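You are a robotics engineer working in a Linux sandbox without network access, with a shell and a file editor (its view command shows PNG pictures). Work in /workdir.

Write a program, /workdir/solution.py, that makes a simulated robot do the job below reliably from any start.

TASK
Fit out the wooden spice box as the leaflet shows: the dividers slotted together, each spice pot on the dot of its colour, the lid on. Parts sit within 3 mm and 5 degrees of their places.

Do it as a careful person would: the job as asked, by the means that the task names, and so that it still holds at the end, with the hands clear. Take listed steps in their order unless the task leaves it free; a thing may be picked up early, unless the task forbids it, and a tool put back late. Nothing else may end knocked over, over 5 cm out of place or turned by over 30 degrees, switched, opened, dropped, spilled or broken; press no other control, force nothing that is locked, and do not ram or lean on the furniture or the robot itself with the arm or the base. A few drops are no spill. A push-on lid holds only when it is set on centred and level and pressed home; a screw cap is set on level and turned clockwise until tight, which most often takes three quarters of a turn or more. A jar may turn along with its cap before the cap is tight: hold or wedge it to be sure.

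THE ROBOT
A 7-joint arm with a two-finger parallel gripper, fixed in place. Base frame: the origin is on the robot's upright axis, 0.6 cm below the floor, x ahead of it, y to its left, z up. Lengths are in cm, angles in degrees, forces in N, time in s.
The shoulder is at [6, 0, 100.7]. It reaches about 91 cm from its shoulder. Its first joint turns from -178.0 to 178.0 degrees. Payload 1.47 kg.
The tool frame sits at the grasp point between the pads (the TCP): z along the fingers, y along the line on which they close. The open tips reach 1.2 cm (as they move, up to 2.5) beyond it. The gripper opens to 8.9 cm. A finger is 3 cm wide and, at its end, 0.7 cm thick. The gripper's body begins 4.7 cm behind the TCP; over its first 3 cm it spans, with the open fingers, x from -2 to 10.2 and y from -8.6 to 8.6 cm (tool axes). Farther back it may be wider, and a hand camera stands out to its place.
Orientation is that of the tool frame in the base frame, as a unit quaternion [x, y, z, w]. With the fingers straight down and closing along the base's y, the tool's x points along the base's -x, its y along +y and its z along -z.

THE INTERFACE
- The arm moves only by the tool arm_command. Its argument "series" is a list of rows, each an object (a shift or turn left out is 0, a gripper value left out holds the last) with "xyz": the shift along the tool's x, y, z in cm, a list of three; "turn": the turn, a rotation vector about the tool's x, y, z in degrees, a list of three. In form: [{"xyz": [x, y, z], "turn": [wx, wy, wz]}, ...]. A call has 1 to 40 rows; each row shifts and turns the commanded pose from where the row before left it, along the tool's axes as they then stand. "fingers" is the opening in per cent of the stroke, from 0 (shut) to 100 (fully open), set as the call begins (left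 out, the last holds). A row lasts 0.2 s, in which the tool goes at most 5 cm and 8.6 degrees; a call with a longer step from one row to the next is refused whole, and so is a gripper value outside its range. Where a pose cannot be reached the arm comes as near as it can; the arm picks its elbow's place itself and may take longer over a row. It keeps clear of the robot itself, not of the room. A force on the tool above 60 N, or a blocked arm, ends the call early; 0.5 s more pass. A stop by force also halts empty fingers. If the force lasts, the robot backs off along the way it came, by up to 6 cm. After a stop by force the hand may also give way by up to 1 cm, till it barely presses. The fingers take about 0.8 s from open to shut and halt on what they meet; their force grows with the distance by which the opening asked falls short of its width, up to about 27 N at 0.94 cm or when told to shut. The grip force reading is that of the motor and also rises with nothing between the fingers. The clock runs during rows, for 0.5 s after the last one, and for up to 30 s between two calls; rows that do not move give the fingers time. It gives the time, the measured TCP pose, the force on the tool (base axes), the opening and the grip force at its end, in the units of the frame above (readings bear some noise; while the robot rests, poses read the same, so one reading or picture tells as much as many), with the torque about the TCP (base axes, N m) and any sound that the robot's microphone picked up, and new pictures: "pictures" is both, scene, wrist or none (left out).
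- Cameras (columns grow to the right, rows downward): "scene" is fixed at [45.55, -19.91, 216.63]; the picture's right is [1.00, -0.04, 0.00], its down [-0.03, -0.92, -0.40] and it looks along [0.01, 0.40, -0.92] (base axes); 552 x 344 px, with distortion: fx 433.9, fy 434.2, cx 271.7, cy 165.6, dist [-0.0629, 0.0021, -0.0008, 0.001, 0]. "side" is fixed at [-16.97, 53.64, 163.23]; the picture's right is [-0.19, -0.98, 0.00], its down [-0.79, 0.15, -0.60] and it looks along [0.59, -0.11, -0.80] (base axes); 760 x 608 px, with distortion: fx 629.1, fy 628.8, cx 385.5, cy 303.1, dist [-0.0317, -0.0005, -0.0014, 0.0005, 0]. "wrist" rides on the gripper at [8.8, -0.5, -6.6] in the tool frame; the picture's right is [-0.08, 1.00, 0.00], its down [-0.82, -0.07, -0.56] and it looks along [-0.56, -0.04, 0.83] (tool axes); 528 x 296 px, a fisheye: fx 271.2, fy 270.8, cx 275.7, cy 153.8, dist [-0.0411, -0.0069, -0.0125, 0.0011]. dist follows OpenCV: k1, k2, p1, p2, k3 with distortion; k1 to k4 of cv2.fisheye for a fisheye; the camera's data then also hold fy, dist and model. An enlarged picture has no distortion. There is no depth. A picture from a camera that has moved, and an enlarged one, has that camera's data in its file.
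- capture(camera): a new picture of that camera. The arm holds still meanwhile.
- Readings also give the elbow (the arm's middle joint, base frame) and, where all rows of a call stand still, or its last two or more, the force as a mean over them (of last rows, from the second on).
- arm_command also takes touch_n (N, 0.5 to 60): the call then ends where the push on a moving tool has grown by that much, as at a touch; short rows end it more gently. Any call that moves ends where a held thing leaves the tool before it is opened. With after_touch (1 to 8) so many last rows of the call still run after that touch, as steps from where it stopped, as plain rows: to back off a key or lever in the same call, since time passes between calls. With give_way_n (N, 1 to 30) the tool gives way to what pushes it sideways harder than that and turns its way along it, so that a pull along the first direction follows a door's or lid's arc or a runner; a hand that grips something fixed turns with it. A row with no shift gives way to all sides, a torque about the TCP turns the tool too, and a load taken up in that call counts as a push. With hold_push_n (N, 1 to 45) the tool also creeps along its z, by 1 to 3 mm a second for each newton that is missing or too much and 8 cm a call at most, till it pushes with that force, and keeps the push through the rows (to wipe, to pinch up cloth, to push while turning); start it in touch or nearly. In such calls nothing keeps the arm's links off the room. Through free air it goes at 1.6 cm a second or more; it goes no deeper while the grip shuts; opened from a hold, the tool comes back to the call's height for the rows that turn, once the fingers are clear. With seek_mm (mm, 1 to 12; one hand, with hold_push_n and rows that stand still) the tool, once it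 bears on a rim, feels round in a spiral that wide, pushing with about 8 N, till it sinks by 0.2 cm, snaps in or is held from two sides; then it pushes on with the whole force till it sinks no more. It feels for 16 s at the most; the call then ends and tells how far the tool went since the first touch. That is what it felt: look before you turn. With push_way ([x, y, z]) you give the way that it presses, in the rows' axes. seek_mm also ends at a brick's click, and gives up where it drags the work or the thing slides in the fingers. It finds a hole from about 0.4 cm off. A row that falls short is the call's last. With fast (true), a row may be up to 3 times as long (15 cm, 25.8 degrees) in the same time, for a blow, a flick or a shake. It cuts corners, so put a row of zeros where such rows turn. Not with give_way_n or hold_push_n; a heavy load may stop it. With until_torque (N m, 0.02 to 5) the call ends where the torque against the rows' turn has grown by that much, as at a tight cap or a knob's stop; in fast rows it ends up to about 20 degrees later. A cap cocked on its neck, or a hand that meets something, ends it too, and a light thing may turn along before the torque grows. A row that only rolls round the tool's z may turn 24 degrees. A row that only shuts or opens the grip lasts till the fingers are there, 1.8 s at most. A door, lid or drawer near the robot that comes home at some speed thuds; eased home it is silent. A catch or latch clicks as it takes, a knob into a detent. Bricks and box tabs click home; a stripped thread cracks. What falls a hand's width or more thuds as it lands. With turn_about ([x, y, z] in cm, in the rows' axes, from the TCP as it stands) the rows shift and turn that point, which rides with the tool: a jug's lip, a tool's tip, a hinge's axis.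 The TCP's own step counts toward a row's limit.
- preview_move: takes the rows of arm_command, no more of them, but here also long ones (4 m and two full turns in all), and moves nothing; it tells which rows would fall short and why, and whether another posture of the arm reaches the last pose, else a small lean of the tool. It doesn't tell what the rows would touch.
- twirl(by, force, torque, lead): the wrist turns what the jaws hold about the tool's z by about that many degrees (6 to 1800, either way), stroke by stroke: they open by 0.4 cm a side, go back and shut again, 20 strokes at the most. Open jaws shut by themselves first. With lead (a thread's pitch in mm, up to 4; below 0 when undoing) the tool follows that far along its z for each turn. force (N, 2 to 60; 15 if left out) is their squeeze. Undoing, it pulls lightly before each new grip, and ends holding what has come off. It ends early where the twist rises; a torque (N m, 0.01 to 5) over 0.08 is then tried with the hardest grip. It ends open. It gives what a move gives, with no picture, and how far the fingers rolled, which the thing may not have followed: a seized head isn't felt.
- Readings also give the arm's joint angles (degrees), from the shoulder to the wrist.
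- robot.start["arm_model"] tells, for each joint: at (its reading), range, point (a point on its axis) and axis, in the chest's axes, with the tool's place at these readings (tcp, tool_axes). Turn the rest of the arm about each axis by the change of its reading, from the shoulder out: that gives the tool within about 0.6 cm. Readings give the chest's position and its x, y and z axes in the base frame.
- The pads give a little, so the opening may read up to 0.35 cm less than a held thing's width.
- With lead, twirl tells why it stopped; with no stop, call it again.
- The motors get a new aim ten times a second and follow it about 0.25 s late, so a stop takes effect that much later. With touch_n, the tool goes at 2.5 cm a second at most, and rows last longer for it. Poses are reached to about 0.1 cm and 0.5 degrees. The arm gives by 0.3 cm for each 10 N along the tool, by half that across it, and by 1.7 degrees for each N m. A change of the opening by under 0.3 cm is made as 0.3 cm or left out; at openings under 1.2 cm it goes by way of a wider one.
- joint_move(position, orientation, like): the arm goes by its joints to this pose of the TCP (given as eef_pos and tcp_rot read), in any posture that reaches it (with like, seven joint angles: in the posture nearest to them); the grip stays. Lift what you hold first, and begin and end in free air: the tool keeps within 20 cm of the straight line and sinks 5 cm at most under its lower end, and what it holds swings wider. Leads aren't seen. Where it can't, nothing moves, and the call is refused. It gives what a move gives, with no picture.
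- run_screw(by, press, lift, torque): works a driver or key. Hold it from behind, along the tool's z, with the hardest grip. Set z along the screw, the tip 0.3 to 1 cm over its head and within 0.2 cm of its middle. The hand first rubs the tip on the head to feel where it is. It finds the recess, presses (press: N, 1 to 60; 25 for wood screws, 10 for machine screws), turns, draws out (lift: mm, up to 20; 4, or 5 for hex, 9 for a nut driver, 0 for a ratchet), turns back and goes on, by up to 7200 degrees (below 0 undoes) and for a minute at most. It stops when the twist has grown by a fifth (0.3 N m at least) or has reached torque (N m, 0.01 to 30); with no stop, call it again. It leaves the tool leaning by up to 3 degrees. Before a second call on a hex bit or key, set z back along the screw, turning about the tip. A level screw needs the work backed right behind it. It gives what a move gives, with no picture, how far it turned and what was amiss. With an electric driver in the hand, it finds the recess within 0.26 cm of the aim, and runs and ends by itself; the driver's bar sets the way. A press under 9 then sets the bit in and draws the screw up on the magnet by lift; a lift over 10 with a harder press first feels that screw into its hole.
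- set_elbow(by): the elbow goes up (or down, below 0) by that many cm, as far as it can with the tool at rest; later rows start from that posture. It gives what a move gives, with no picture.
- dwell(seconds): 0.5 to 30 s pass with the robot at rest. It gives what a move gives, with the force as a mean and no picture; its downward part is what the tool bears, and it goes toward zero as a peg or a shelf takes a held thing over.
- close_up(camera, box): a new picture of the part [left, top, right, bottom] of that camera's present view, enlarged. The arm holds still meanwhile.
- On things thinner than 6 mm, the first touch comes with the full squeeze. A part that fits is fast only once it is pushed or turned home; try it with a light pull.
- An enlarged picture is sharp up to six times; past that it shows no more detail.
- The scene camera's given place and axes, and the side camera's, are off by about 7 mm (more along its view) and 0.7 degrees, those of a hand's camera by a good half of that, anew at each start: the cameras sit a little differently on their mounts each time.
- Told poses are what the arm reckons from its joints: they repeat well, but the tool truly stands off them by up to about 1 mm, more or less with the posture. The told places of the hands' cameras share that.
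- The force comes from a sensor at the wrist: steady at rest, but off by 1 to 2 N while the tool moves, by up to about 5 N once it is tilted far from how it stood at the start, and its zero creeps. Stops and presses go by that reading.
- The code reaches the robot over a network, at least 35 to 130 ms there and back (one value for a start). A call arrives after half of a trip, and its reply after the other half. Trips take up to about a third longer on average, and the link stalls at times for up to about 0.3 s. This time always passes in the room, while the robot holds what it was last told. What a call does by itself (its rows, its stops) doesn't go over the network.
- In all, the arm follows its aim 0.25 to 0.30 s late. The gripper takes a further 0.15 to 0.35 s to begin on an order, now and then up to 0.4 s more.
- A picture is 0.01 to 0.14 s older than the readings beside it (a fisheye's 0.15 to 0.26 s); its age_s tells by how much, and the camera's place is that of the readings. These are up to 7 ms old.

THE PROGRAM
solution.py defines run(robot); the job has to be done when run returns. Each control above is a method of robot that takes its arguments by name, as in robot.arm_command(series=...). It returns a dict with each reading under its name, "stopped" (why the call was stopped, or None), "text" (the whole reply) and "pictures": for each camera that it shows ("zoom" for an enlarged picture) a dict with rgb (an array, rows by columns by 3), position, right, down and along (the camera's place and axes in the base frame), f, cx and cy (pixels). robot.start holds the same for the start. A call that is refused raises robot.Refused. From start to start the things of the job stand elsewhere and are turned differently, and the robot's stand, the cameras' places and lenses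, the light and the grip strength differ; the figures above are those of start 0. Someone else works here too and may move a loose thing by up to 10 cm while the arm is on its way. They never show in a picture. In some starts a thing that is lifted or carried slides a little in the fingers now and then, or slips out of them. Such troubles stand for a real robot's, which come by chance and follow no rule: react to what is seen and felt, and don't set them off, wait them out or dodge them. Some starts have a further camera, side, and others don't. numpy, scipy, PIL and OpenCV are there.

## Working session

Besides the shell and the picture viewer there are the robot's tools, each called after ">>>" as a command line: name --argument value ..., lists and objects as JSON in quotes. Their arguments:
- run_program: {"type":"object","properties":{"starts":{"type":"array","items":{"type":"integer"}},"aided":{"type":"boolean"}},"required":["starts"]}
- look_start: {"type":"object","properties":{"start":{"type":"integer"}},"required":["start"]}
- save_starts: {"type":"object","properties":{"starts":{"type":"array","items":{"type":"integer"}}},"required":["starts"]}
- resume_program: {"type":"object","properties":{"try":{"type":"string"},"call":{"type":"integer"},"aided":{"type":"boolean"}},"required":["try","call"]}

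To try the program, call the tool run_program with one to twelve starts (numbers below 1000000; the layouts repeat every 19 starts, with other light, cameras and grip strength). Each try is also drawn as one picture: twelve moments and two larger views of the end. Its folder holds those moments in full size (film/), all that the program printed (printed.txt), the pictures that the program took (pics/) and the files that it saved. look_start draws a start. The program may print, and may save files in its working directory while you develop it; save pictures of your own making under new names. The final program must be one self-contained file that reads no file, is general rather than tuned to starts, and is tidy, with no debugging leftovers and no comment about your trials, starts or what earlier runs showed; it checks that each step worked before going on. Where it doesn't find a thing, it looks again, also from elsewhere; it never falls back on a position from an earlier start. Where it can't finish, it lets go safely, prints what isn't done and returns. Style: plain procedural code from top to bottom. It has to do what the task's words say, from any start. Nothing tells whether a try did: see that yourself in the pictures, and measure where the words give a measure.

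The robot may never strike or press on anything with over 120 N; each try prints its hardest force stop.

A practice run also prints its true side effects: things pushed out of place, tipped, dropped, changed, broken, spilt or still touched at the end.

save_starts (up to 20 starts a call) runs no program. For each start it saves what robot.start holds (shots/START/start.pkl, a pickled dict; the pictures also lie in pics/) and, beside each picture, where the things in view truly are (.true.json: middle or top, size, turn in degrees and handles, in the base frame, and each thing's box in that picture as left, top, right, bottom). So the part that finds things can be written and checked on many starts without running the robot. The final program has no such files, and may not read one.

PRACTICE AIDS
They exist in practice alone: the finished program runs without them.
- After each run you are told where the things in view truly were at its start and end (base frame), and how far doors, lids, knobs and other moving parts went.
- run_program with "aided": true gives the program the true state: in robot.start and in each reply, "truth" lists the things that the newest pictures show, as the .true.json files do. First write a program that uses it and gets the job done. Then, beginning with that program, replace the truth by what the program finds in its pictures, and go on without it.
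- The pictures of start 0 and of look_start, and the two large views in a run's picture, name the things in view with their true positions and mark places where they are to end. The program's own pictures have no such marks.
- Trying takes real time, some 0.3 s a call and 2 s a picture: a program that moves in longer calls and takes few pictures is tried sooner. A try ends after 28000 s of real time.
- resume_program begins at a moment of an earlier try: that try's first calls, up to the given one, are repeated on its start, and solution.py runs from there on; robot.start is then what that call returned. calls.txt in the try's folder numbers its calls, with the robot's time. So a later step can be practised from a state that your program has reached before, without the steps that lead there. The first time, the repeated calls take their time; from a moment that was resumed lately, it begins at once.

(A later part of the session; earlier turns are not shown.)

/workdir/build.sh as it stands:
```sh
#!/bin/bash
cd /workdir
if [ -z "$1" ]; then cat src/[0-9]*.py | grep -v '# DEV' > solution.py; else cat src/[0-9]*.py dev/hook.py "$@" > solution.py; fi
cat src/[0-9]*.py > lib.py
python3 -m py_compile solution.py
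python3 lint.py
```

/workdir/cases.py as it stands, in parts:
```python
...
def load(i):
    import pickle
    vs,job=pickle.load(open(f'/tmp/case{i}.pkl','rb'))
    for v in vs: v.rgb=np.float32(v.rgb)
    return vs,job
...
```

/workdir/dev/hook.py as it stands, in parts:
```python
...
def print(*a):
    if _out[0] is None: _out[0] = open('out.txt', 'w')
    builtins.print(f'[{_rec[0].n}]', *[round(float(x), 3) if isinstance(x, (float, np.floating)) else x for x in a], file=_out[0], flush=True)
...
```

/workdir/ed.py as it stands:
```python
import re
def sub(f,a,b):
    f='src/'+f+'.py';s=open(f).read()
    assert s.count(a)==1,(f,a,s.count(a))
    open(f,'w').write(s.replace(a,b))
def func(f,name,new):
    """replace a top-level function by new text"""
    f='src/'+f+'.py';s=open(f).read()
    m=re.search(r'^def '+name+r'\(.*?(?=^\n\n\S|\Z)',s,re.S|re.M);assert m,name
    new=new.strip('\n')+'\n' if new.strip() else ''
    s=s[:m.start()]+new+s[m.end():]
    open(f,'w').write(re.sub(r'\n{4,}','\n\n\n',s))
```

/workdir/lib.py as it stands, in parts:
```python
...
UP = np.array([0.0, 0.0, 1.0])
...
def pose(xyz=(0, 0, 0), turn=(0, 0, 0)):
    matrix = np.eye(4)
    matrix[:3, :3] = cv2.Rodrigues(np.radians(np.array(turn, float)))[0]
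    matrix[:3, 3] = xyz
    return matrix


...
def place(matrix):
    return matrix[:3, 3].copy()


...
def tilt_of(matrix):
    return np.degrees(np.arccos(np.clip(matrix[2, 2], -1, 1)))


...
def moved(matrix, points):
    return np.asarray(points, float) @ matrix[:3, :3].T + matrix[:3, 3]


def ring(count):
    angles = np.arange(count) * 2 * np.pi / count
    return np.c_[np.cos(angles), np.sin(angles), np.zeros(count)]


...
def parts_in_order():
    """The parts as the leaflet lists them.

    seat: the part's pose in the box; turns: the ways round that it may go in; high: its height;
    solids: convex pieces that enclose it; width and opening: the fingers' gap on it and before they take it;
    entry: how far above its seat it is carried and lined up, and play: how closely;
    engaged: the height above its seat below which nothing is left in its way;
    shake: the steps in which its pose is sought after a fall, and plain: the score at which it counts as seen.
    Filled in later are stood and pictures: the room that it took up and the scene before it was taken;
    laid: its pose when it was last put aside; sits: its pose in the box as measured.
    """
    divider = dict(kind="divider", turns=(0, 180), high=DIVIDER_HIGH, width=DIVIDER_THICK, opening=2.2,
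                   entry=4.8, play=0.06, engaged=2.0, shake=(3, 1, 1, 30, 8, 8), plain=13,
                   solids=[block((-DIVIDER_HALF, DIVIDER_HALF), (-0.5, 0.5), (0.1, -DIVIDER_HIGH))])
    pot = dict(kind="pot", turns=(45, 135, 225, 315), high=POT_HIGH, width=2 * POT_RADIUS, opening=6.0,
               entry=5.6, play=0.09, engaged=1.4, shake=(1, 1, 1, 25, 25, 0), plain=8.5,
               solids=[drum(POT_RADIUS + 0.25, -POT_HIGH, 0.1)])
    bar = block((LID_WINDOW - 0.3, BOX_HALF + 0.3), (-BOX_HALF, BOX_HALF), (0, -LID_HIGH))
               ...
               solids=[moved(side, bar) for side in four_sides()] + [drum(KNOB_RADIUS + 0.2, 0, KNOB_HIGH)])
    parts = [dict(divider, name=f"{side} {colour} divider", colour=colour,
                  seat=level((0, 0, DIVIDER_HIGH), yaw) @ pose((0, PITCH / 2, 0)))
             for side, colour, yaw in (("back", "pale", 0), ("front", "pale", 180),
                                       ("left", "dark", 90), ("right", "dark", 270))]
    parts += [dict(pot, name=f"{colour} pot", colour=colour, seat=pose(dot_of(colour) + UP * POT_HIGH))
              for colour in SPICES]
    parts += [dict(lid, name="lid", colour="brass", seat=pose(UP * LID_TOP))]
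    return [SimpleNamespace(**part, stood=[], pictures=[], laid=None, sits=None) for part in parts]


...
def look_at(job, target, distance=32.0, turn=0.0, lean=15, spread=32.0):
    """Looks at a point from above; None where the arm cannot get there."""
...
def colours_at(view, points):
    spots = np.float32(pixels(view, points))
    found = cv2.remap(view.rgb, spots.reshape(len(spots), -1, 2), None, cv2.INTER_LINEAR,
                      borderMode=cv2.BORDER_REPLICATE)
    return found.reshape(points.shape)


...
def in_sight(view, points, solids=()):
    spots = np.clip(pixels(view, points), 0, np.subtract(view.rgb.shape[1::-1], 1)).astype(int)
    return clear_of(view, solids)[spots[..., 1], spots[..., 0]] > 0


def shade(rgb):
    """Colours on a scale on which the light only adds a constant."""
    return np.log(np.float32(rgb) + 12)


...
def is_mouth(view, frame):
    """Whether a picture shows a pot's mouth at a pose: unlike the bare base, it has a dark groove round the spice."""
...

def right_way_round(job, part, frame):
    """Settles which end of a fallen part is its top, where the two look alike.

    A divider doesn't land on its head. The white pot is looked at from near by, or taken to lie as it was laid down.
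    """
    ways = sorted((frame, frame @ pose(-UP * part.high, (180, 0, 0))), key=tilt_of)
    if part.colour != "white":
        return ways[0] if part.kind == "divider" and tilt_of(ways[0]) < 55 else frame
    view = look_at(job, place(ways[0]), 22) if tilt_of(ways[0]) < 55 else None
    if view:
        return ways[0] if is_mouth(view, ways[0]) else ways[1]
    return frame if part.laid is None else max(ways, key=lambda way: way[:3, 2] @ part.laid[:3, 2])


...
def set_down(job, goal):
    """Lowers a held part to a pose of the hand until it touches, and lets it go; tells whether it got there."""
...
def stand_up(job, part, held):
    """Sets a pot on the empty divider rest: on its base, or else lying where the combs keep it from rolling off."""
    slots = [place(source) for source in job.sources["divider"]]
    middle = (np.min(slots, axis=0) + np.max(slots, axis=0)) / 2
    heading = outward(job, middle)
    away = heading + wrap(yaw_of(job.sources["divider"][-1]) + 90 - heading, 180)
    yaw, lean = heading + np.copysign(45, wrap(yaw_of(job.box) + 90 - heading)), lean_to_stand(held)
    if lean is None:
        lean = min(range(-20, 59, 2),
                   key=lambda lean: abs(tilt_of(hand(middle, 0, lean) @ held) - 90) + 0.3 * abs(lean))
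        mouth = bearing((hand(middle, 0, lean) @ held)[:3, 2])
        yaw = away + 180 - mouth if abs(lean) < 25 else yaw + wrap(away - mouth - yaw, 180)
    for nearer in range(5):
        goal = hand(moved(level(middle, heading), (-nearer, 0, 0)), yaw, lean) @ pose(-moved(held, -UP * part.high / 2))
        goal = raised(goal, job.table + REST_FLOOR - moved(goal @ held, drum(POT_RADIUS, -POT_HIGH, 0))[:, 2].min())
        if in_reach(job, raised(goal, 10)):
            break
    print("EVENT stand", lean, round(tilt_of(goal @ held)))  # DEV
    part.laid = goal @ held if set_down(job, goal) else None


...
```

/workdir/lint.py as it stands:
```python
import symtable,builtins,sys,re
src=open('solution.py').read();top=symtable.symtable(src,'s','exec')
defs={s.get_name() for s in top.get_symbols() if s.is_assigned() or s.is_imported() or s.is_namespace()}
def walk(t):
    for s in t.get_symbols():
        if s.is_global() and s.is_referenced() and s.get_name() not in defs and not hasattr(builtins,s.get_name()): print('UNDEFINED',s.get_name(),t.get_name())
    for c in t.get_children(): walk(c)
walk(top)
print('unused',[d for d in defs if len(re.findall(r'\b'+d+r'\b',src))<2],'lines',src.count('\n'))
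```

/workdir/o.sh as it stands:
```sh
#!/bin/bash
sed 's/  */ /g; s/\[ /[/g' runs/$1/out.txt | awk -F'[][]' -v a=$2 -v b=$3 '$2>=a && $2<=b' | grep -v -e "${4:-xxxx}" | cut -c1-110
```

View /workdir/pics/m.png

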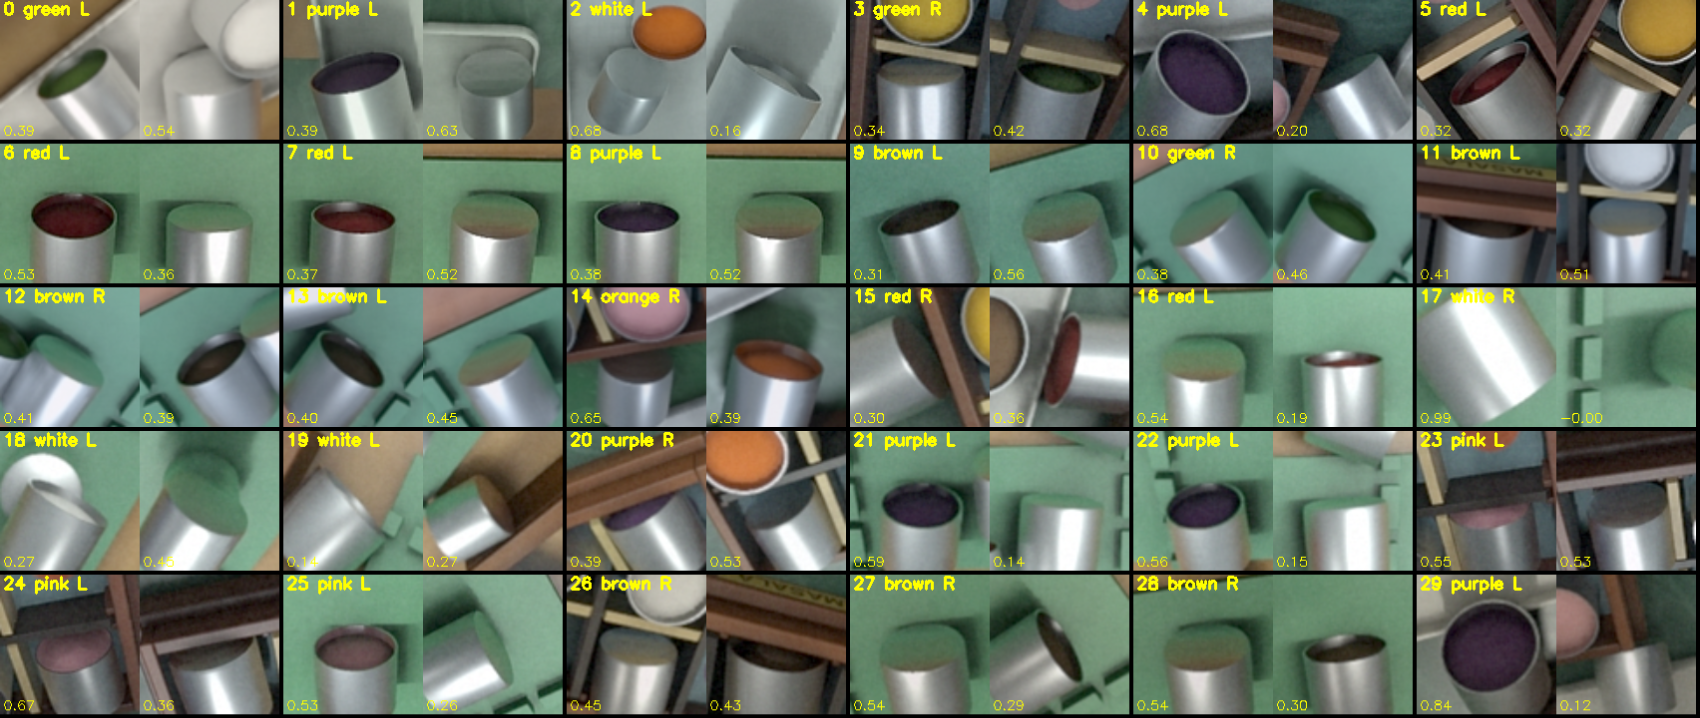

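```bash
cd /workdir && cat > /tmp/e.py <<'E'
from ed import *
func('45_fallen','right_way_round','''
def unlike_spice(job, views, part, frame):
    """How far the end of a lying pot is from the colour that its spice has in the shade; some of it may be hidden."""
    spots = moved(frame, np.vstack([ring(8) * 0.8, ring(16) * 1.6]) - UP * 0.3)
    shaded = shade(np.outer(np.geomspace(0.2, 0.6, 9), job.colours[part.colour]))
    gaps = []
    for view in views:
        eye = moved(inv(frame), place(view.camera))
        if eye[2] > 0.15 * norm(eye):
            seen = shade(colours_at(view, spots)[in_sight(view, spots)])
            gaps += list(norm(seen[:, None] - shaded, axis=2).min(axis=1))
    return np.percentile(gaps, 15) if gaps else 0.2


def right_way_round(job, views, part, frame):
    """Settles which end of a fallen part is its top, where the two look alike.

    A divider doesn't land on its head. A lying pot is judged by the colours of its ends and by how it was laid down.
    The white pot, if it stands on one end, is looked at from near by.
    """
    ways = sorted((frame, frame @ pose(-UP * part.high, (180, 0, 0))), key=tilt_of)
    if tilt_of(ways[0]) > 55:
        if part.kind != "pot":
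            return frame
        return min(ways, key=lambda way: unlike_spice(job, views, part, way) - 0.08 * way[:3, 2] @ part.laid)
    view = look_at(job, place(ways[0]), 22) if part.colour == "white" else None
    if view:
        return ways[0] if is_mouth(view, ways[0]) else ways[1]
    return ways[0] if part.kind == "divider" else frame
''')
sub('60_recover','right_way_round(job, part, frame)','right_way_round(job, views, part, frame)')
sub('60_recover','part.laid = goal @ held if set_down(job, goal) else None','part.laid = (goal @ held)[:3, 2] if set_down(job, goal) else np.zeros(3)')
sub('10_base','laid: its pose when it was last put aside;','laid: the way that its top faced when it was last put aside;')
sub('10_base','laid=None','laid=np.zeros(3)')
E
PYTHONPATH=. python3 /tmp/e.py && ./build.sh && cat > /tmp/h2.py <<'E'
import pickle
from lib import *
C=pickle.load(open('/tmp/ends.pkl','rb'));R={2,3,10,12,14,15,16,26,27,28}
for i,(d,n,c,vs,cols,f) in enumerate(C):
    for v in vs: v.rgb=np.float32(v.rgb)
    g=[unlike_spice(SimpleNamespace(colours=cols),vs,SimpleNamespace(colour=c),w) for w in (f,f@pose(-UP*4.4,(180,0,0)))]
    if i in R: g=g[::-1]
    print(i,c,round(tilt_of(f)),np.round(g,2),'' if g[0]<g[1] else 'WRONG',end=' | ')
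E
PYTHONPATH=.:$PYTHONPATH python3 /tmp/h2.py; echo; ./o.sh 031_start5023 585 765 'dividers\|pots\| box' | head -60; python3 logs.py 031_start5023 598 600 603 605 607 609 611 613
```

```text
unused ['run'] lines 1593
0 green 90 [0.06 0.89]  | 1 purple 88 [0.05 0.75]  | 2 white 92 [0.03 0.02] WRONG | 3 green 91 [0.07 0.43]  | 4 purple 64 [0.05 0.37]  | 5 red 91 [0.07 0.57]  | 6 red 91 [0.1  1.08]  | 7 red 90 [0.12 0.84]  | 8 purple 90 [0.07 0.72]  | 9 brown 90 [0.1  0.64]  | 10 green 94 [0.15 0.39]  | 11 brown 88 [0.1  0.62]  | 12 brown 87 [0.08 0.8 ]  | 13 brown 89 [0.13 0.46]  | 14 orange 90 [0.07 0.5 ]  | 15 red 91 [0.2 0.6]  | 16 red 90 [0.45 1.21]  | 17 white 6 [0.07 0.2 ]  | 18 white 87 [0.05 0.2 ]  | 19 white 87 [0.2  0.16] WRONG | 20 purple 90 [0.11 0.32]  | 21 purple 88 [0.08 0.2 ]  | 22 purple 92 [0.09 1.03]  | 23 pink 88 [0.08 0.12]  | 24 pink 84 [0.07 0.12]  | 25 pink 91 [0.06 0.36]  | 26 brown 91 [0.11 0.5 ]  | 27 brown 90 [0.08 0.56]  | 28 brown 90 [0.09 0.48]  | 29 purple 57 [0.05 0.2 ]  | 
[585] reach 0.061
[586] grip 4.88 [-0.01 -0.01 1.2 ] 0.0 [0.3, 0.3, 0.4]
[592] EVENT INJ white
[595] PART white pot 1 1319.9
[597] see white pot 0.23
[617] groove 0.295
[617] groove 0.407
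[617] groove 0.453
[617] groove 0.27
[617] groove 0.216
[617] groove 0.363
[617] groove 0.4
[617] groove 0.011
[617] groove 0.027
[617] groove 0.016
[617] fallen 15.5/3.8/1.0t76 13.5/3.8/0.8t53 13.5/1.2/1.0t92 13.5/0.6/1.0t88
[617] EVENT fallen white pot 76
[622] reach 4.339
[622] EVENT missed white pot
[627] !! ['out of reach, approached as far as the arm can: row 3 (row 3: the arm is stretched; short by 0.1 cm
[628] !! ['out of reach, approached as far as the arm can: row 1 (row 1: the arm is stretched; short by 0.8 cm
[629] REFUSED joint_move it found no way there; nothing moved
[629] EVENT drag [3.58 2.73 0. ]
[631] !! ['out of reach, approached as far as the arm can: row 3 (row 3: the arm is stretched; short by 0.2 cm
[632] !! ['out of reach, approached as far as the arm can: row 1 (row 1: the arm is stretched; short by 1.0 cm
[633] REFUSED joint_move it found no way there; nothing moved
[634] !! ['out of reach, approached as far as the arm can: row 2 (row 2: the arm is stretched; short by 0.9 cm
[636] PART white pot 2 1414.2
[638] see white pot 0.411 [0.05 -0.39 0. ] [0. 0. 0.]
[641] see white pot 0.351 [0.05 0.23 0.53] [0. 0. 0.]
[641] groove 0.05
[657] groove 0.293
[657] groove 0.416
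[657] groove 0.193
[657] groove 0.427
[657] groove 0.369
[657] groove 0.476
[657] groove 0.008
[657] fallen 18.8/5.4/1.0t56 17.6/2.6/1.0t93 14.8/2.9/1.0t86 14.6/3.4/1.0t68
[657] EVENT fallen white pot 56
[662] reach 0.122
[663] grip 0.0 [0.27 0. 1.53] 5.0 [0.3, 0.1, 3.6]
[663] EVENT missed white pot
[668] PART white pot 3 1504.5
[670] see white pot 0.424 [-0.32 0.23 0. ] [0. 0. 0.]
[673] see white pot 0.371 [-0.3 0.06 -0.23] [0. 0. 0.]
[673] groove 0.041
[684] !! ['out of reach, approached as far as the arm can: row 12 (row 12: the arm is stretched; short by 0.4 
[691] groove 0.326
[691] groove 0.198
[691] groove 0.439
[691] groove 0.368
[691] groove 0.404
[691] groove 0.504
[691] groove 0.008
[691] fallen 14.5/3.1/1.0t85 14.3/4.4/1.0t59 14.2/3.5/1.0t65 13.9/2.8/1.0t84
[691] EVENT fallen white pot 85
[696] reach 4.174
[696] EVENT missed white pot
[704] reach 4.471
```

View /workdir/pics/m.png

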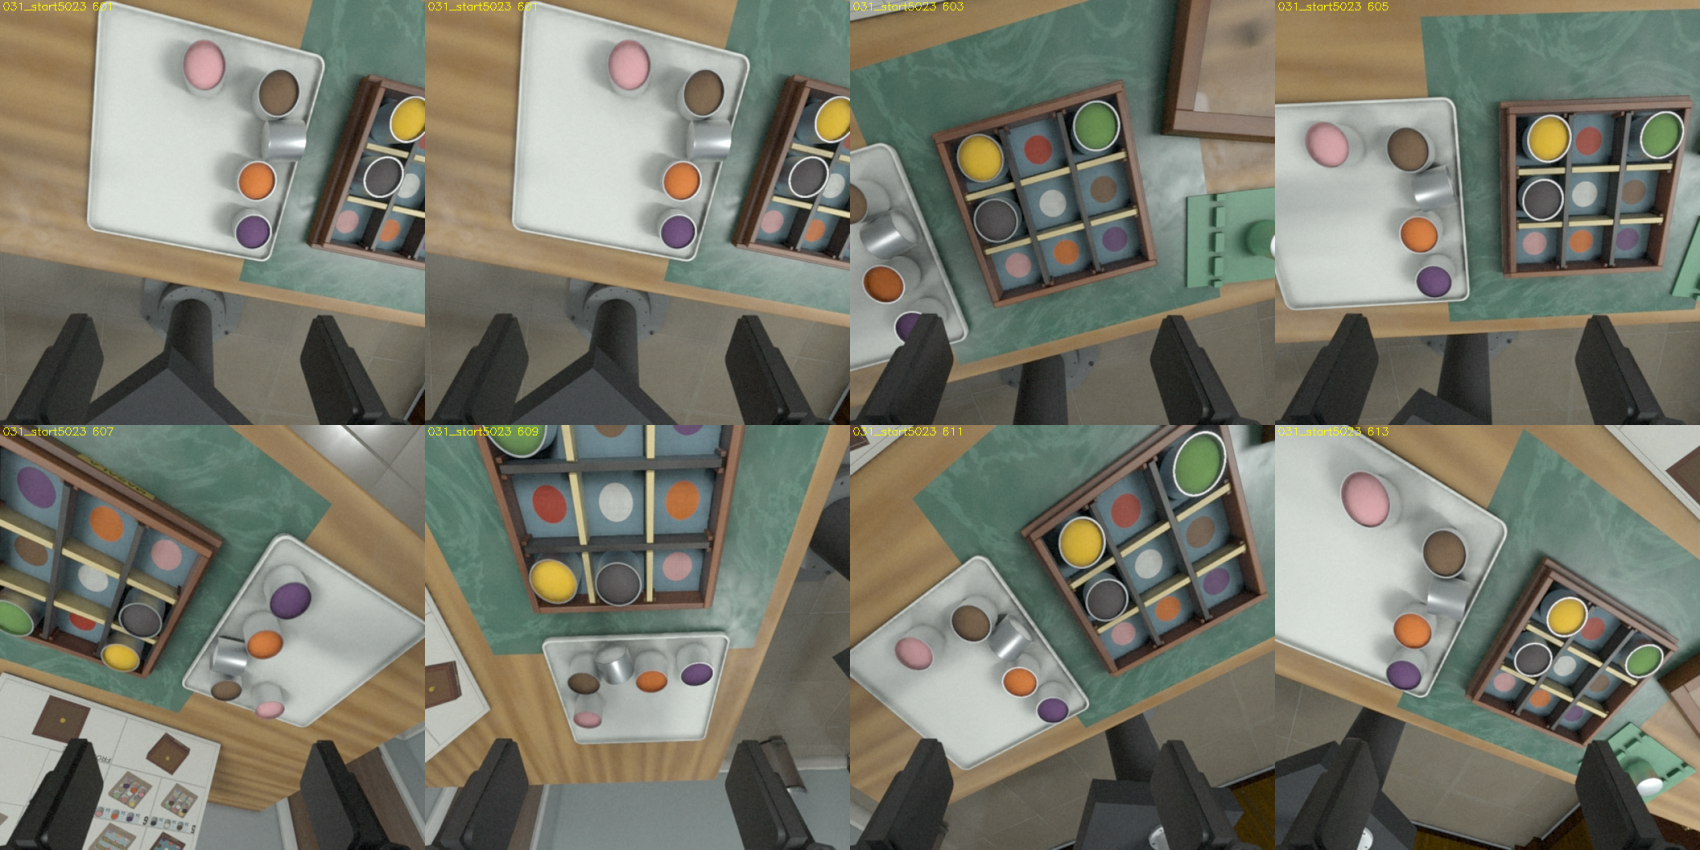

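```bash
cd /workdir && ls && cat build.sh && wc -l src/*.py solution.py && awk 'length>120' solution.py | head && cat dev/drop.py
```

```text
__pycache__
blk.py
build.sh
cal0.npy
cal0.py
calls.py
cam.py
cases.pkl
cases.py
cols_011.pkl
dev
ed.py
found.pkl
geo.py
kin.py
lib.py
lint.py
logs.py
mont.py
moves.py
o.sh
pics
raw.py
rawv.py
res.py
runs
score.py
seq.py
shots
slides.py
solution.py
src
start0
summ.py
t1.py
t10.py
t11.py
t12.py
t13.py
t14.py
t15.py
t16.py
t2.py
t3.py
t4.py
t5.py
t6.py
t7.py
t8.py
t9.py
two.sh
v1.py
#!/bin/bash
cd /workdir
if [ -z "$1" ]; then cat src/[0-9]*.py | grep -v '# DEV' > solution.py; else cat src/[0-9]*.py dev/hook.py "$@" > solution.py; fi
cat src/[0-9]*.py > lib.py
python3 -m py_compile solution.py
python3 lint.py
   283 src/10_base.py
   200 src/20_see.py
   124 src/30_box.py
   219 src/40_parts.py
   188 src/45_fallen.py
   306 src/50_handle.py
   198 src/60_recover.py
   101 src/80_begin.py
  1593 solution.py
  3212 total
P_DROP=dict(divider=.35,pot=.5,lid=.9);MOST_SEARCHES=22
_arm={'n':None,'done':set()};_rng=[None]
_pick=pick_up
def pick_up(job,part,*a):
    if _rng[0] is None: _rng[0]=np.random.default_rng(int(abs(job.robot.start['pictures']['wrist']['f'])*1000))
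    _arm['n']=None
    if part.name not in _arm['done']:
        _arm['done'].add(part.name)
        if _rng[0].random()<P_DROP[part.kind]: _arm['n']=int(_rng[0].integers(7,22));_arm['part']=part
    return _pick(job,part,*a)
_follow=follow
def follow(job,path,**o):
    if _arm['n'] is None or o or not holds(job): return _follow(job,path,**o)
    k=_arm['n']
    if k>=len(path): _arm['n']-=len(path);return _follow(job,path)
    _arm['n']=None
    if k: _follow(job,path[:k])
    _follow(job,path[k:k+3],fingers=100*(job.holding+.45)/OPEN)
    _follow(job,[job.aim]*5)
    _follow(job,[job.aim]*5,fingers=0)
    p=_arm['part'];T=[t for t in job.readings.get('truth',[]) if p.kind in t['name'] and (p.colour in t['name'] or p.kind=='lid')]
    print('EVENT INJ',p.name.split()[-2:][0],*[f"{np.round(moved(inv(job.box),t['centre']),1).tolist()}t{t['tilt']}".replace(' ','') for t in sorted(T,key=lambda t:norm(t['centre']-place(job.tool))-t['tilt'])[:1]])
    return False
run=_wrap(run)
```

```bash
cd /workdir && cat src/10_base.py src/20_see.py
```

```text
"""Fits out the spice box: pale dividers, dark dividers, nine pots, lid.

Lengths are in cm and angles in degrees. A pose is a 4 x 4 matrix in the base frame.
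The box's frame lies in the middle of its floor, with y pointing away from the label.
The frame of a divider, a pot or the lid lies in the middle of its top.
"""
from itertools import product
from types import SimpleNamespace

import cv2
import numpy as np
from numpy.linalg import inv, norm
from scipy.ndimage import gaussian_filter1d, maximum_filter
from scipy.optimize import least_squares, linear_sum_assignment
from scipy.spatial.transform import Rotation

# The kit. Heights in the box count from its floor.
FLOOR, PITCH, DOT_RADIUS = 0.8, 6.7, 1.7
WALL_IN, WALL_OUT, WALL_TOP = 9.75, 10.5, 3.2
BOX_HALF, LEDGE_TOP = 11.35, 1.2
DIVIDER_HALF, DIVIDER_THICK, DIVIDER_HIGH, REST_FLOOR = 9.65, 0.6, 3.0, 0.6
POT_RADIUS, POT_MOUTH, POT_HIGH, TRAY_FLOOR = 2.45, 2.33, 4.4, 0.4
LID_WINDOW, LID_HIGH, LID_TOP, KNOB_RADIUS, KNOB_HIGH = 9.37, 3.7, 5.1, 1.4, 2.8

# The dots in the leaflet's order, from the back row to the front, with their rough colours.
SPICES = {
    "yellow": (190, 150, 40), "red": (160, 50, 55), "green": (85, 135, 65),
    "black": (45, 48, 50), "white": (205, 210, 205), "brown": (110, 85, 68),
    "pink": (180, 140, 155), "orange": (200, 105, 55), "purple": (90, 60, 120),
}
COLOURS = {
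    "floor": (95, 135, 145), "wood": (95, 62, 55), "brass": (198, 165, 62),
    "pale": (219, 200, 154), "dark": (63, 65, 69),
}
COOLER = (-1, 0.75, 0.5)  # the change of colour from wood to the blue floor or to a green ground

EDGE, PAINT, METAL = 0, 12, 13  # the layers of a picture's evidence; edges take twelve, one for each direction
FINE = (0.35, 0.2, 0.12)  # how far from their places the edges of a part are sought, round by round
LOOKOUTS = [(x, y, 3) for y in (-8, 12) for x in (28, -28, 0)]  # where parts are sought, in the box's frame
MOST_SEARCHES = 40  # for fallen parts, before the job is given up

UP = np.array([0.0, 0.0, 1.0])
SHUT, PINCH, OPEN = 0.0, 2.7, 8.9  # gaps between the fingers
HOVER = 4.5  # how far over a grip the hand is lined up
LEAST_TURN, LEAST_SHIFT = 1.3, 0.3  # the arm rounds smaller rows off
# Points on a finger: how far back from its tip, and how far out from its pad.
FINGER_OUTLINE = ((0, 0), (0, 0.35), (0, 0.7), (1.5, 0.85), (3, 1.0), (4.2, 1.8), (6, 3.3))


# ---------------------------------------------------------------- geometry

def pose(xyz=(0, 0, 0), turn=(0, 0, 0)):
    matrix = np.eye(4)
    matrix[:3, :3] = cv2.Rodrigues(np.radians(np.array(turn, float)))[0]
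    matrix[:3, 3] = xyz
    return matrix


def level(xyz, yaw=0.0):
    return pose(xyz, (0, 0, yaw))


def hand(xyz, yaw, lean=0.0):
    """Fingers down, the camera on the side that yaw points to; lean swings the tips that way."""
    return level(xyz, yaw) @ pose(turn=(0, -lean, 0)) @ pose(turn=(180, 0, 0))


def raised(matrix, height):
    return pose(UP * height) @ matrix


def place(matrix):
    return matrix[:3, 3].copy()


def turn_of(matrix):
    return Rotation.from_matrix(matrix[:3, :3]).as_rotvec(degrees=True)


def bearing(vector):
    return np.degrees(np.arctan2(vector[1], vector[0]))


def yaw_of(matrix):
    return bearing(matrix[:3, 0])


def tilt_of(matrix):
    return np.degrees(np.arccos(np.clip(matrix[2, 2], -1, 1)))


def wrap(angle, period=360.0):
    return (angle + period / 2) % period - period / 2


def moved(matrix, points):
    return np.asarray(points, float) @ matrix[:3, :3].T + matrix[:3, 3]


def ring(count):
    angles = np.arange(count) * 2 * np.pi / count
    return np.c_[np.cos(angles), np.sin(angles), np.zeros(count)]


def block(xs, ys, zs):
    return np.array([(x, y, z) for x in xs for y in ys for z in zs], float)


def drum(radius, low, high):
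    return np.vstack([ring(16) * radius + UP * low, ring(16) * radius + UP * high])


def four_sides():
    return [level((0, 0, 0), yaw) for yaw in (0, 90, 180, 270)]


def dot_of(colour):
    row, column = divmod(list(SPICES).index(colour), 3)
    return np.array([column - 1, 1 - row, 0]) * PITCH


def parts_in_order():
    """The parts as the leaflet lists them.

    seat: the part's pose in the box; turns: the ways round that it may go in; high: its height;
    solids: convex pieces that enclose it; width and opening: the fingers' gap on it and before they take it;
    entry: how far above its seat it is carried and lined up, and play: how closely;
    engaged: the height above its seat below which nothing is left in its way;
    shake: the steps in which its pose is sought after a fall, and plain: the score at which it counts as seen.
    Filled in later are stood and pictures: the room that it took up and the scene before it was taken;
    laid: the way that its top faced when it was last put aside; sits: its pose in the box as measured.
    """
    divider = dict(kind="divider", turns=(0, 180), high=DIVIDER_HIGH, width=DIVIDER_THICK, opening=2.2,
                   entry=4.8, play=0.06, engaged=2.0, shake=(3, 1, 1, 30, 8, 8), plain=13,
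                   solids=[block((-DIVIDER_HALF, DIVIDER_HALF), (-0.5, 0.5), (0.1, -DIVIDER_HIGH))])
    pot = dict(kind="pot", turns=(45, 135, 225, 315), high=POT_HIGH, width=2 * POT_RADIUS, opening=6.0,
               entry=5.6, play=0.09, engaged=1.4, shake=(1, 1, 1, 25, 25, 0), plain=8.5,
               solids=[drum(POT_RADIUS + 0.25, -POT_HIGH, 0.1)])
    bar = block((LID_WINDOW - 0.3, BOX_HALF + 0.3), (-BOX_HALF, BOX_HALF), (0, -LID_HIGH))
    lid = dict(kind="lid", turns=(0, 90, 180, 270), high=LID_HIGH, width=2 * KNOB_RADIUS, opening=4.5,
               entry=4.4, play=0.1, engaged=1.0, shake=(1, 1, 1, 6, 6, 6), plain=12,
               solids=[moved(side, bar) for side in four_sides()] + [drum(KNOB_RADIUS + 0.2, 0, KNOB_HIGH)])
    parts = [dict(divider, name=f"{side} {colour} divider", colour=colour,
                  seat=level((0, 0, DIVIDER_HIGH), yaw) @ pose((0, PITCH / 2, 0)))
             for side, colour, yaw in (("back", "pale", 0), ("front", "pale", 180),
                                       ("left", "dark", 90), ("right", "dark", 270))]
    parts += [dict(pot, name=f"{colour} pot", colour=colour, seat=pose(dot_of(colour) + UP * POT_HIGH))
              for colour in SPICES]
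    parts += [dict(lid, name="lid", colour="brass", seat=pose(UP * LID_TOP))]
    return [SimpleNamespace(**part, stood=[], pictures=[], laid=np.zeros(3), sits=None) for part in parts]


# ---------------------------------------------------------------- the arm

def note(job, reply, aim=None):
    """Keeps a reply's readings and the commanded pose; tells whether the call ran to its end."""
    job.tool = job.aim = pose(reply["eef_pos"], Rotation.from_quat(reply["tcp_rot"]).as_rotvec(degrees=True))
    job.readings = reply
    done = not reply["stopped"] and "out of reach" not in reply["text"]
    if done and aim is not None:
        lag = inv(aim) @ job.tool
        job.aim = aim @ pose(0.35 * place(lag), 0.35 * turn_of(lag))
    return done


def tip_reach(width):
    """How far the finger tips stand beyond the TCP; the fingers swing on links."""
    return np.sqrt(5.5 ** 2 - (width / 2 - 0.9) ** 2) - 3.0


def outward(job, xyz):
    return bearing(xyz - job.shoulder)


def in_reach(job, goal, spare=1.2):
    points = np.array(job.model["point"])
    stretch = norm(points[3] - points[1]) + norm(points[5] - points[3])
    wrist = np.array(job.model["tool_axes"]) @ (points[5] - job.model["tcp"])
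    shoulder = moved(inv(goal), job.shoulder)
    needed = np.hypot(norm(shoulder[:2]) - norm(wrist[:2]), shoulder[2] - wrist[2])
    return 17 < needed < stretch - spare


def posture(job, goal):
    """Joint angles for a pose with the elbow up and the wrist unflipped."""
    model = job.model
    heading = outward(job, place(goal))
    angles = np.array([heading, 20, 0, 100, 0, 55, wrap(heading - yaw_of(goal))])
    for _ in range(60):
        chain, axes, points = job.chest, [], []
        for axis, point, change in zip(np.array(model["axis"]), np.array(model["point"]), angles - model["at"]):
            axes.append(chain[:3, :3] @ axis)
            points.append(moved(chain, point))
            chain = chain @ pose(point, axis * change) @ pose(-point)
        tcp = moved(chain, model["tcp"])
        twist = goal[:3, :3] @ model["tool_axes"] @ chain[:3, :3].T
        miss = np.r_[place(goal) - tcp, 20 * np.radians(turn_of(twist))]
        slope = np.hstack([np.cross(axes, tcp - points), 20 * np.array(axes)]).T
        step = np.linalg.solve(slope.T @ slope + np.diag([4, 4, 60, 4, 12, 4, 4]), slope.T @ miss)
        angles = angles + np.clip(np.degrees(step), -10, 10)
    return np.clip(angles, *np.array(model["range"]).T)


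def follow(job, path, **options):
    """Sends a list of poses as rows."""
    steps = [inv(before) @ after for before, after in zip([job.aim] + path, path)]
    rows = [{"xyz": place(step).tolist(), "turn": turn_of(step).tolist()} for step in steps]
    return all(note(job, job.robot.arm_command(series=rows[first:first + 40], **options), path[first:first + 40][-1])
               for first in range(0, len(rows), 40))


def line(job, start, goal, stride):
    """Poses along a straight line; the hand turns the way round that its last joint allows."""
    swing = wrap(yaw_of(goal) - yaw_of(start))
    heading = [outward(job, place(end)) for end in (start, goal)]
    roll = wrap(yaw_of(start) - heading[0]) + swing - wrap(heading[1] - heading[0])
    swing += wrap(roll) - roll
    rest = turn_of(inv(start) @ level((0, 0, 0), -swing) @ goal)
    shift = place(goal) - place(start)
    count = int(max(norm(shift) / stride, (abs(swing) + norm(rest)) / 7)) + 1
    turning = min(count, int(max(abs(swing), norm(rest)) / LEAST_TURN))
    path = []
    for index in range(1, count + 1):
        part = min(1, index / turning) if turning else 0
        path.append(level((0, 0, 0), swing * part) @ start @ pose(turn=rest * part))
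        path[-1][:3, 3] = place(start) + shift * index / count
    return path


def glide(job, goal, stride=3.5):
    """Moves straight through free air and ends with a row that is long enough to be exact."""
    near = level(place(goal) + UP * LEAST_SHIFT, LEAST_TURN) @ pose(-place(goal)) @ goal
    return follow(job, line(job, job.aim, raised(goal, LEAST_SHIFT), stride) + [near, goal, goal, goal])


def shift_by(job, shift, stride=2.0, **options):
    """Moves without turning."""
    count = max(1, int(norm(shift) / stride))
    return follow(job, [pose(np.array(shift) * (index + 1) / count) @ job.aim for index in range(count)], **options)


def rise_to(job, height):
    if height > job.tool[2, 3] + LEAST_SHIFT:
        shift_by(job, UP * (height - job.tool[2, 3]), 1.5)


def feel_down(job, height, force, stride=LEAST_SHIFT):
    """Lowers the TCP to a height; tells whether it got there without touching anything."""
    return shift_by(job, UP * (height - job.tool[2, 3]), stride, touch_n=force)


def travel(job, goal):
    """Takes the empty hand over the top of the work to a pose in free air."""
    clear = job.table + 15
    rise_to(job, clear)
    above = raised(goal, max(0, clear - goal[2, 3]))
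    like = posture(job, above)
    strayed = np.abs(posture(job, job.tool) - job.readings["joint angles"]).max() > 35
    if strayed or not glide(job, above, 4.5):
        rise_to(job, clear + 8)
        high = raised(goal, max(0, clear + 8 - goal[2, 3]))
        try:
            note(job, job.robot.joint_move(position=place(high).tolist(), like=like.tolist(),
                                           orientation=Rotation.from_matrix(high[:3, :3]).as_quat().tolist()))
        except job.robot.Refused:
            return False
        return glide(job, goal)
    return goal[2, 3] >= clear or glide(job, goal)


def set_fingers(job, width):
    """Opens or shuts the fingers and gives the width at which they stop."""
    follow(job, [job.aim] * 3, fingers=float(np.clip(100 * width / OPEN, 0, 100)))
    return job.readings["width"]


def least_lean(job, poses_for, leans=range(0, 66, 3)):
    """The first lean of the hand at which all of the poses for it are in reach."""
    for spare in (1.2, 0.4):
        for lean in leans:
            if all(in_reach(job, goal, spare) for goal in poses_for(lean)):
                return lean
    return None


# ---------------------------------------------------------------- pictures

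def told_camera(picture):
    left, _, right = np.linalg.svd(np.array([picture["right"], picture["down"], picture["along"]]).T)
    camera = pose(picture["position"])
    camera[:3, :3] = left @ right
    return camera


def close_up(job, camera, box):
    picture = job.robot.close_up(camera=camera, box=[int(side) for side in box])["pictures"]["zoom"]
    return SimpleNamespace(rgb=np.float32(picture["rgb"]), camera=told_camera(picture), f=picture["f"],
                           middle=np.array([picture["cx"], picture["cy"]]), fingers=[])


def look(job, spread=32.0):
    """An undistorted picture from the hand camera, spread degrees to either side."""
    lens = job.robot.start["pictures"]["wrist"]
    height, width = lens["rgb"].shape[:2]
    side = lens["f"] * np.radians(spread)
    middle = lens["cy"] + lens["f"] * np.radians(29 - tilt_of(job.mount))
    view = close_up(job, "wrist", [max(0, lens["cx"] - side), max(0, 2 * middle - height),
                                   min(width, lens["cx"] + side), min(height, 2 * middle)])
    job.tool = view.tool = view.camera @ inv(job.mount)
    view.camera = view.camera @ job.camera_error
    gap = job.readings["width"] / 2
    tip = tip_reach(2 * gap)
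    for sign in (-1, 1):
        finger = block((-1.7, 1.7), (sign * (gap - 0.05), sign * (gap + 1.3)), (tip + 0.2, tip - 5))
        knuckle = block((-2.0, 2.0), (sign * gap, sign * (gap + 4.5)), (tip - 4, tip - 7))
        view.fingers += [moved(view.tool, finger), moved(view.tool, knuckle)]
    view.fingers.append(moved(view.tool, block((-2, 2.7), (-8.6, 8.6), (-3.7, -6))))
    return view


def viewpoint(job, target, yaw, lean, distance):
    """The hand's pose that puts a point in the middle of its picture, clear of the fingers."""
    goal = hand((0, 0, 0), yaw, lean)
    ahead = place(job.mount @ job.camera_error) + distance * pose(turn=(0, -24, 0))[:3, 2]
    goal[:3, 3] = target - goal[:3, :3] @ ahead
    return goal


def look_at(job, target, distance=32.0, turn=0.0, lean=15, spread=32.0):
    """Looks at a point from above; None where the arm cannot get there."""
    yaw = outward(job, target) + turn
    lean = least_lean(job, lambda lean: [viewpoint(job, target, yaw, lean, distance)],
                      [*range(lean, 66, 3), *range(lean, -20, -3)])
    if lean is None or not travel(job, viewpoint(job, target, yaw, lean, distance)):
        return None
    return look(job, spread)


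def pixels(view, points):
    local = (points - view.camera[:3, 3]) @ view.camera[:3, :3]
    return view.f * local[..., :2] / np.maximum(local[..., 2:], 0.3) + view.middle


def colours_at(view, points):
    spots = np.float32(pixels(view, points))
    found = cv2.remap(view.rgb, spots.reshape(len(spots), -1, 2), None, cv2.INTER_LINEAR,
                      borderMode=cv2.BORDER_REPLICATE)
    return found.reshape(points.shape)


def clear_of(view, solids):
    """The pixels that lie clear of the picture's border, of the fingers and of some convex solids."""
    clear = np.zeros(view.rgb.shape[:2], np.uint8)
    clear[4:-4, 4:-4] = 1
    for solid in [*view.fingers, *solids]:
        cv2.fillConvexPoly(clear, cv2.convexHull(np.int32(pixels(view, solid))), 0)
    return clear


def in_sight(view, points, solids=()):
    spots = np.clip(pixels(view, points), 0, np.subtract(view.rgb.shape[1::-1], 1)).astype(int)
    return clear_of(view, solids)[spots[..., 1], spots[..., 0]] > 0


def shade(rgb):
    """Colours on a scale on which the light only adds a constant."""
    return np.log(np.float32(rgb) + 12)


def tinted(rgb):
    """Like shade, but with more weight on hue than on brightness."""
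    shades = shade(rgb)
    return shades - 0.75 * shades.mean(axis=-1, keepdims=True)


def grid(half_x, half_y, fineness):
    xs, ys = (np.arange(-round(half * fineness), round(half * fineness) + 1) / fineness for half in (half_x, half_y))
    return np.meshgrid(xs, ys)


def plan(view, frame, half, fineness):
    """The picture laid out on the xy plane of a frame: colours and the points that they belong to."""
    x, y = grid(half, half, fineness)
    points = moved(frame, np.dstack([x, y, 0 * x]))
    blur = 0.4 * view.f / norm(place(frame) - place(view.camera)) / fineness
    soft = SimpleNamespace(**{**vars(view), "rgb": cv2.GaussianBlur(view.rgb, (0, 0), blur)})
    return colours_at(soft, points), points


def search(view, middle, radius, yaws, pattern, fineness, feature, count=1, method=cv2.TM_CCORR):
    """The best matches (score, pose) of a level pattern within a radius of a point."""
    half = radius + norm(pattern.shape[:2]) / fineness / 2
    image, _ = plan(view, level(middle), half, fineness)
    centre, span = len(image) // 2, round(radius * fineness)
    rows, columns = pattern.shape[0] // 2 + span, pattern.shape[1] // 2 + span
    x, y = grid(radius, radius, fineness)
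    matches = []
    for yaw in yaws:
        turned = cv2.warpAffine(image, cv2.getRotationMatrix2D((centre, centre), float(yaw), 1), image.shape[:2],
                                borderMode=cv2.BORDER_REPLICATE)
        part = turned[centre - rows:centre + rows + 1, centre - columns:centre + columns + 1]
        scores = cv2.matchTemplate(np.float32(feature(part)), np.float32(pattern), method)
        scores[np.hypot(x, y) > radius] = -1
        for _ in range(count):
            best = np.unravel_index(scores.argmax(), scores.shape)
            matches.append((scores[best], level(middle, yaw) @ pose((x[best], y[best], 0))))
            scores[np.hypot((x - x[best]) / 6, y - y[best]) < 2] = -1
    kept = []
    for score, match in sorted(matches, key=lambda entry: -entry[0]):
        if len(kept) < count and all(norm(place(inv(other) @ match) / (6, 1, 1)) > 2 for _, other in kept):
            kept.append((score, match))
    return kept


def edge(points, across, along, change=(0, 0, 0)):
    """Edge points of a model: place, way out of the face, way along the edge, expected change of colour."""
    return np.stack(np.broadcast_arrays(np.array(points, float), across, along, change), axis=1)


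def circle_edge(middle, radius, count, change=(0, 0, 0)):
    spokes = ring(count)
    return edge(middle + radius * spokes, spokes, np.cross(UP, spokes) * 0.08, change)


def trace(view, frame, edges, reach):
    """Finds a model's edges within reach of their places: pixels, normals in the picture, contrast."""
    points = moved(frame, edges[:, 0])
    across, along = edges[:, 1] @ frame[:3, :3].T, edges[:, 2] @ frame[:3, :3].T
    steps = np.linspace(-1.25 * reach, 1.25 * reach, 61)
    samples = points[:, None] + steps[:, None] * across[:, None]
    profile = np.mean([colours_at(view, samples + part * along[:, None]) for part in np.linspace(-1, 1, 7)], axis=0)
    per_step = np.median(norm(pixels(view, samples[:, 31]) - pixels(view, samples[:, 30]), axis=1))
    blur = max(1.2, 0.6 / per_step)
    slope = gaussian_filter1d(profile, blur, axis=1, order=1, mode="nearest") * blur * 2.5
    size = norm(edges[:, 3], axis=1, keepdims=True)
    signed = np.einsum("nsc,nc->ns", slope, edges[:, 3] / np.maximum(size, 1e-9))
    strength = np.where(size > 0, signed, norm(slope, axis=2))
    before, here, after = strength[:, 5:-7], strength[:, 6:-6], strength[:, 7:-5]
    peaks = np.where((here >= before) & (here > after), np.maximum(here, 0), 0)
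    pick = np.arange(len(points)), np.argmax(peaks >= 0.5 * peaks.max(axis=1, keepdims=True), axis=1)
    bend = np.maximum(2 * here[pick] - before[pick] - after[pick], 1e-6)
    offset = steps[6 + pick[1]] + np.clip((after[pick] - before[pick]) / bend, -1, 1) / 2 * (steps[1] - steps[0])
    tangent = pixels(view, points + along) - pixels(view, points - along)
    normal = tangent[:, ::-1] * (1, -1) / np.maximum(norm(tangent, axis=1, keepdims=True), 1e-9)
    return pixels(view, points + offset[:, None] * across), normal, peaks[pick]


def fit(views, guess, model, freedom, reaches=(0.6, 0.3, 0.15)):
    """Fits a model's edges to some pictures.

    model(view, frame) gives the edges in sight. freedom tells how far the guess may be off along and about
    each of its axes. Gives the pose and, for each picture, the share of the edges that lie where it puts them.
    """
    freedom = np.array(freedom, float)
    free = np.flatnonzero(freedom)

    def posed(values):
        change = np.zeros(6)
        change[free] = values * freedom[free]
        return guess @ pose(change[:3], change[3:])

    def misses(values):
        frame = posed(values)
        return np.concatenate([np.sum((pixels(views[index], moved(frame, points)) - spots) * normals, axis=1)
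                               for index, points, spots, normals, _ in traces])

    values, shares = np.zeros(len(free)), np.zeros(len(views))
    for reach in reaches:
        models = [model(view, posed(values)) for view in views]
        traces = [(index, edges[:, 0], *trace(views[index], posed(values), edges, reach))
                  for index, edges in enumerate(models) if len(edges) >= 10]
        if not traces:
            return guess, np.zeros(len(views))
        owner = np.concatenate([[index] * len(points) for index, points, *_ in traces])
        clear = np.concatenate([contrast > 2.5 for *_, contrast in traces])
        per_cm = np.array([view.f / norm(place(posed(values)) - place(view.camera)) for view in views])[owner]
        for widen in (4, 2, 1, 1, 1):
            weights = 1.5 * clear / np.hypot(1, misses(values) / np.maximum(0.5, 0.2 * reach * per_cm) / widen)
            values = least_squares(lambda values: np.r_[weights * misses(values), values], values, method="lm").x
    hits = clear & (np.abs(misses(values)) < np.maximum(1.0, reach / 2 * per_cm))
    for index in set(owner):
        shares[index] = hits[owner == index].mean()
    return posed(values), shares
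```

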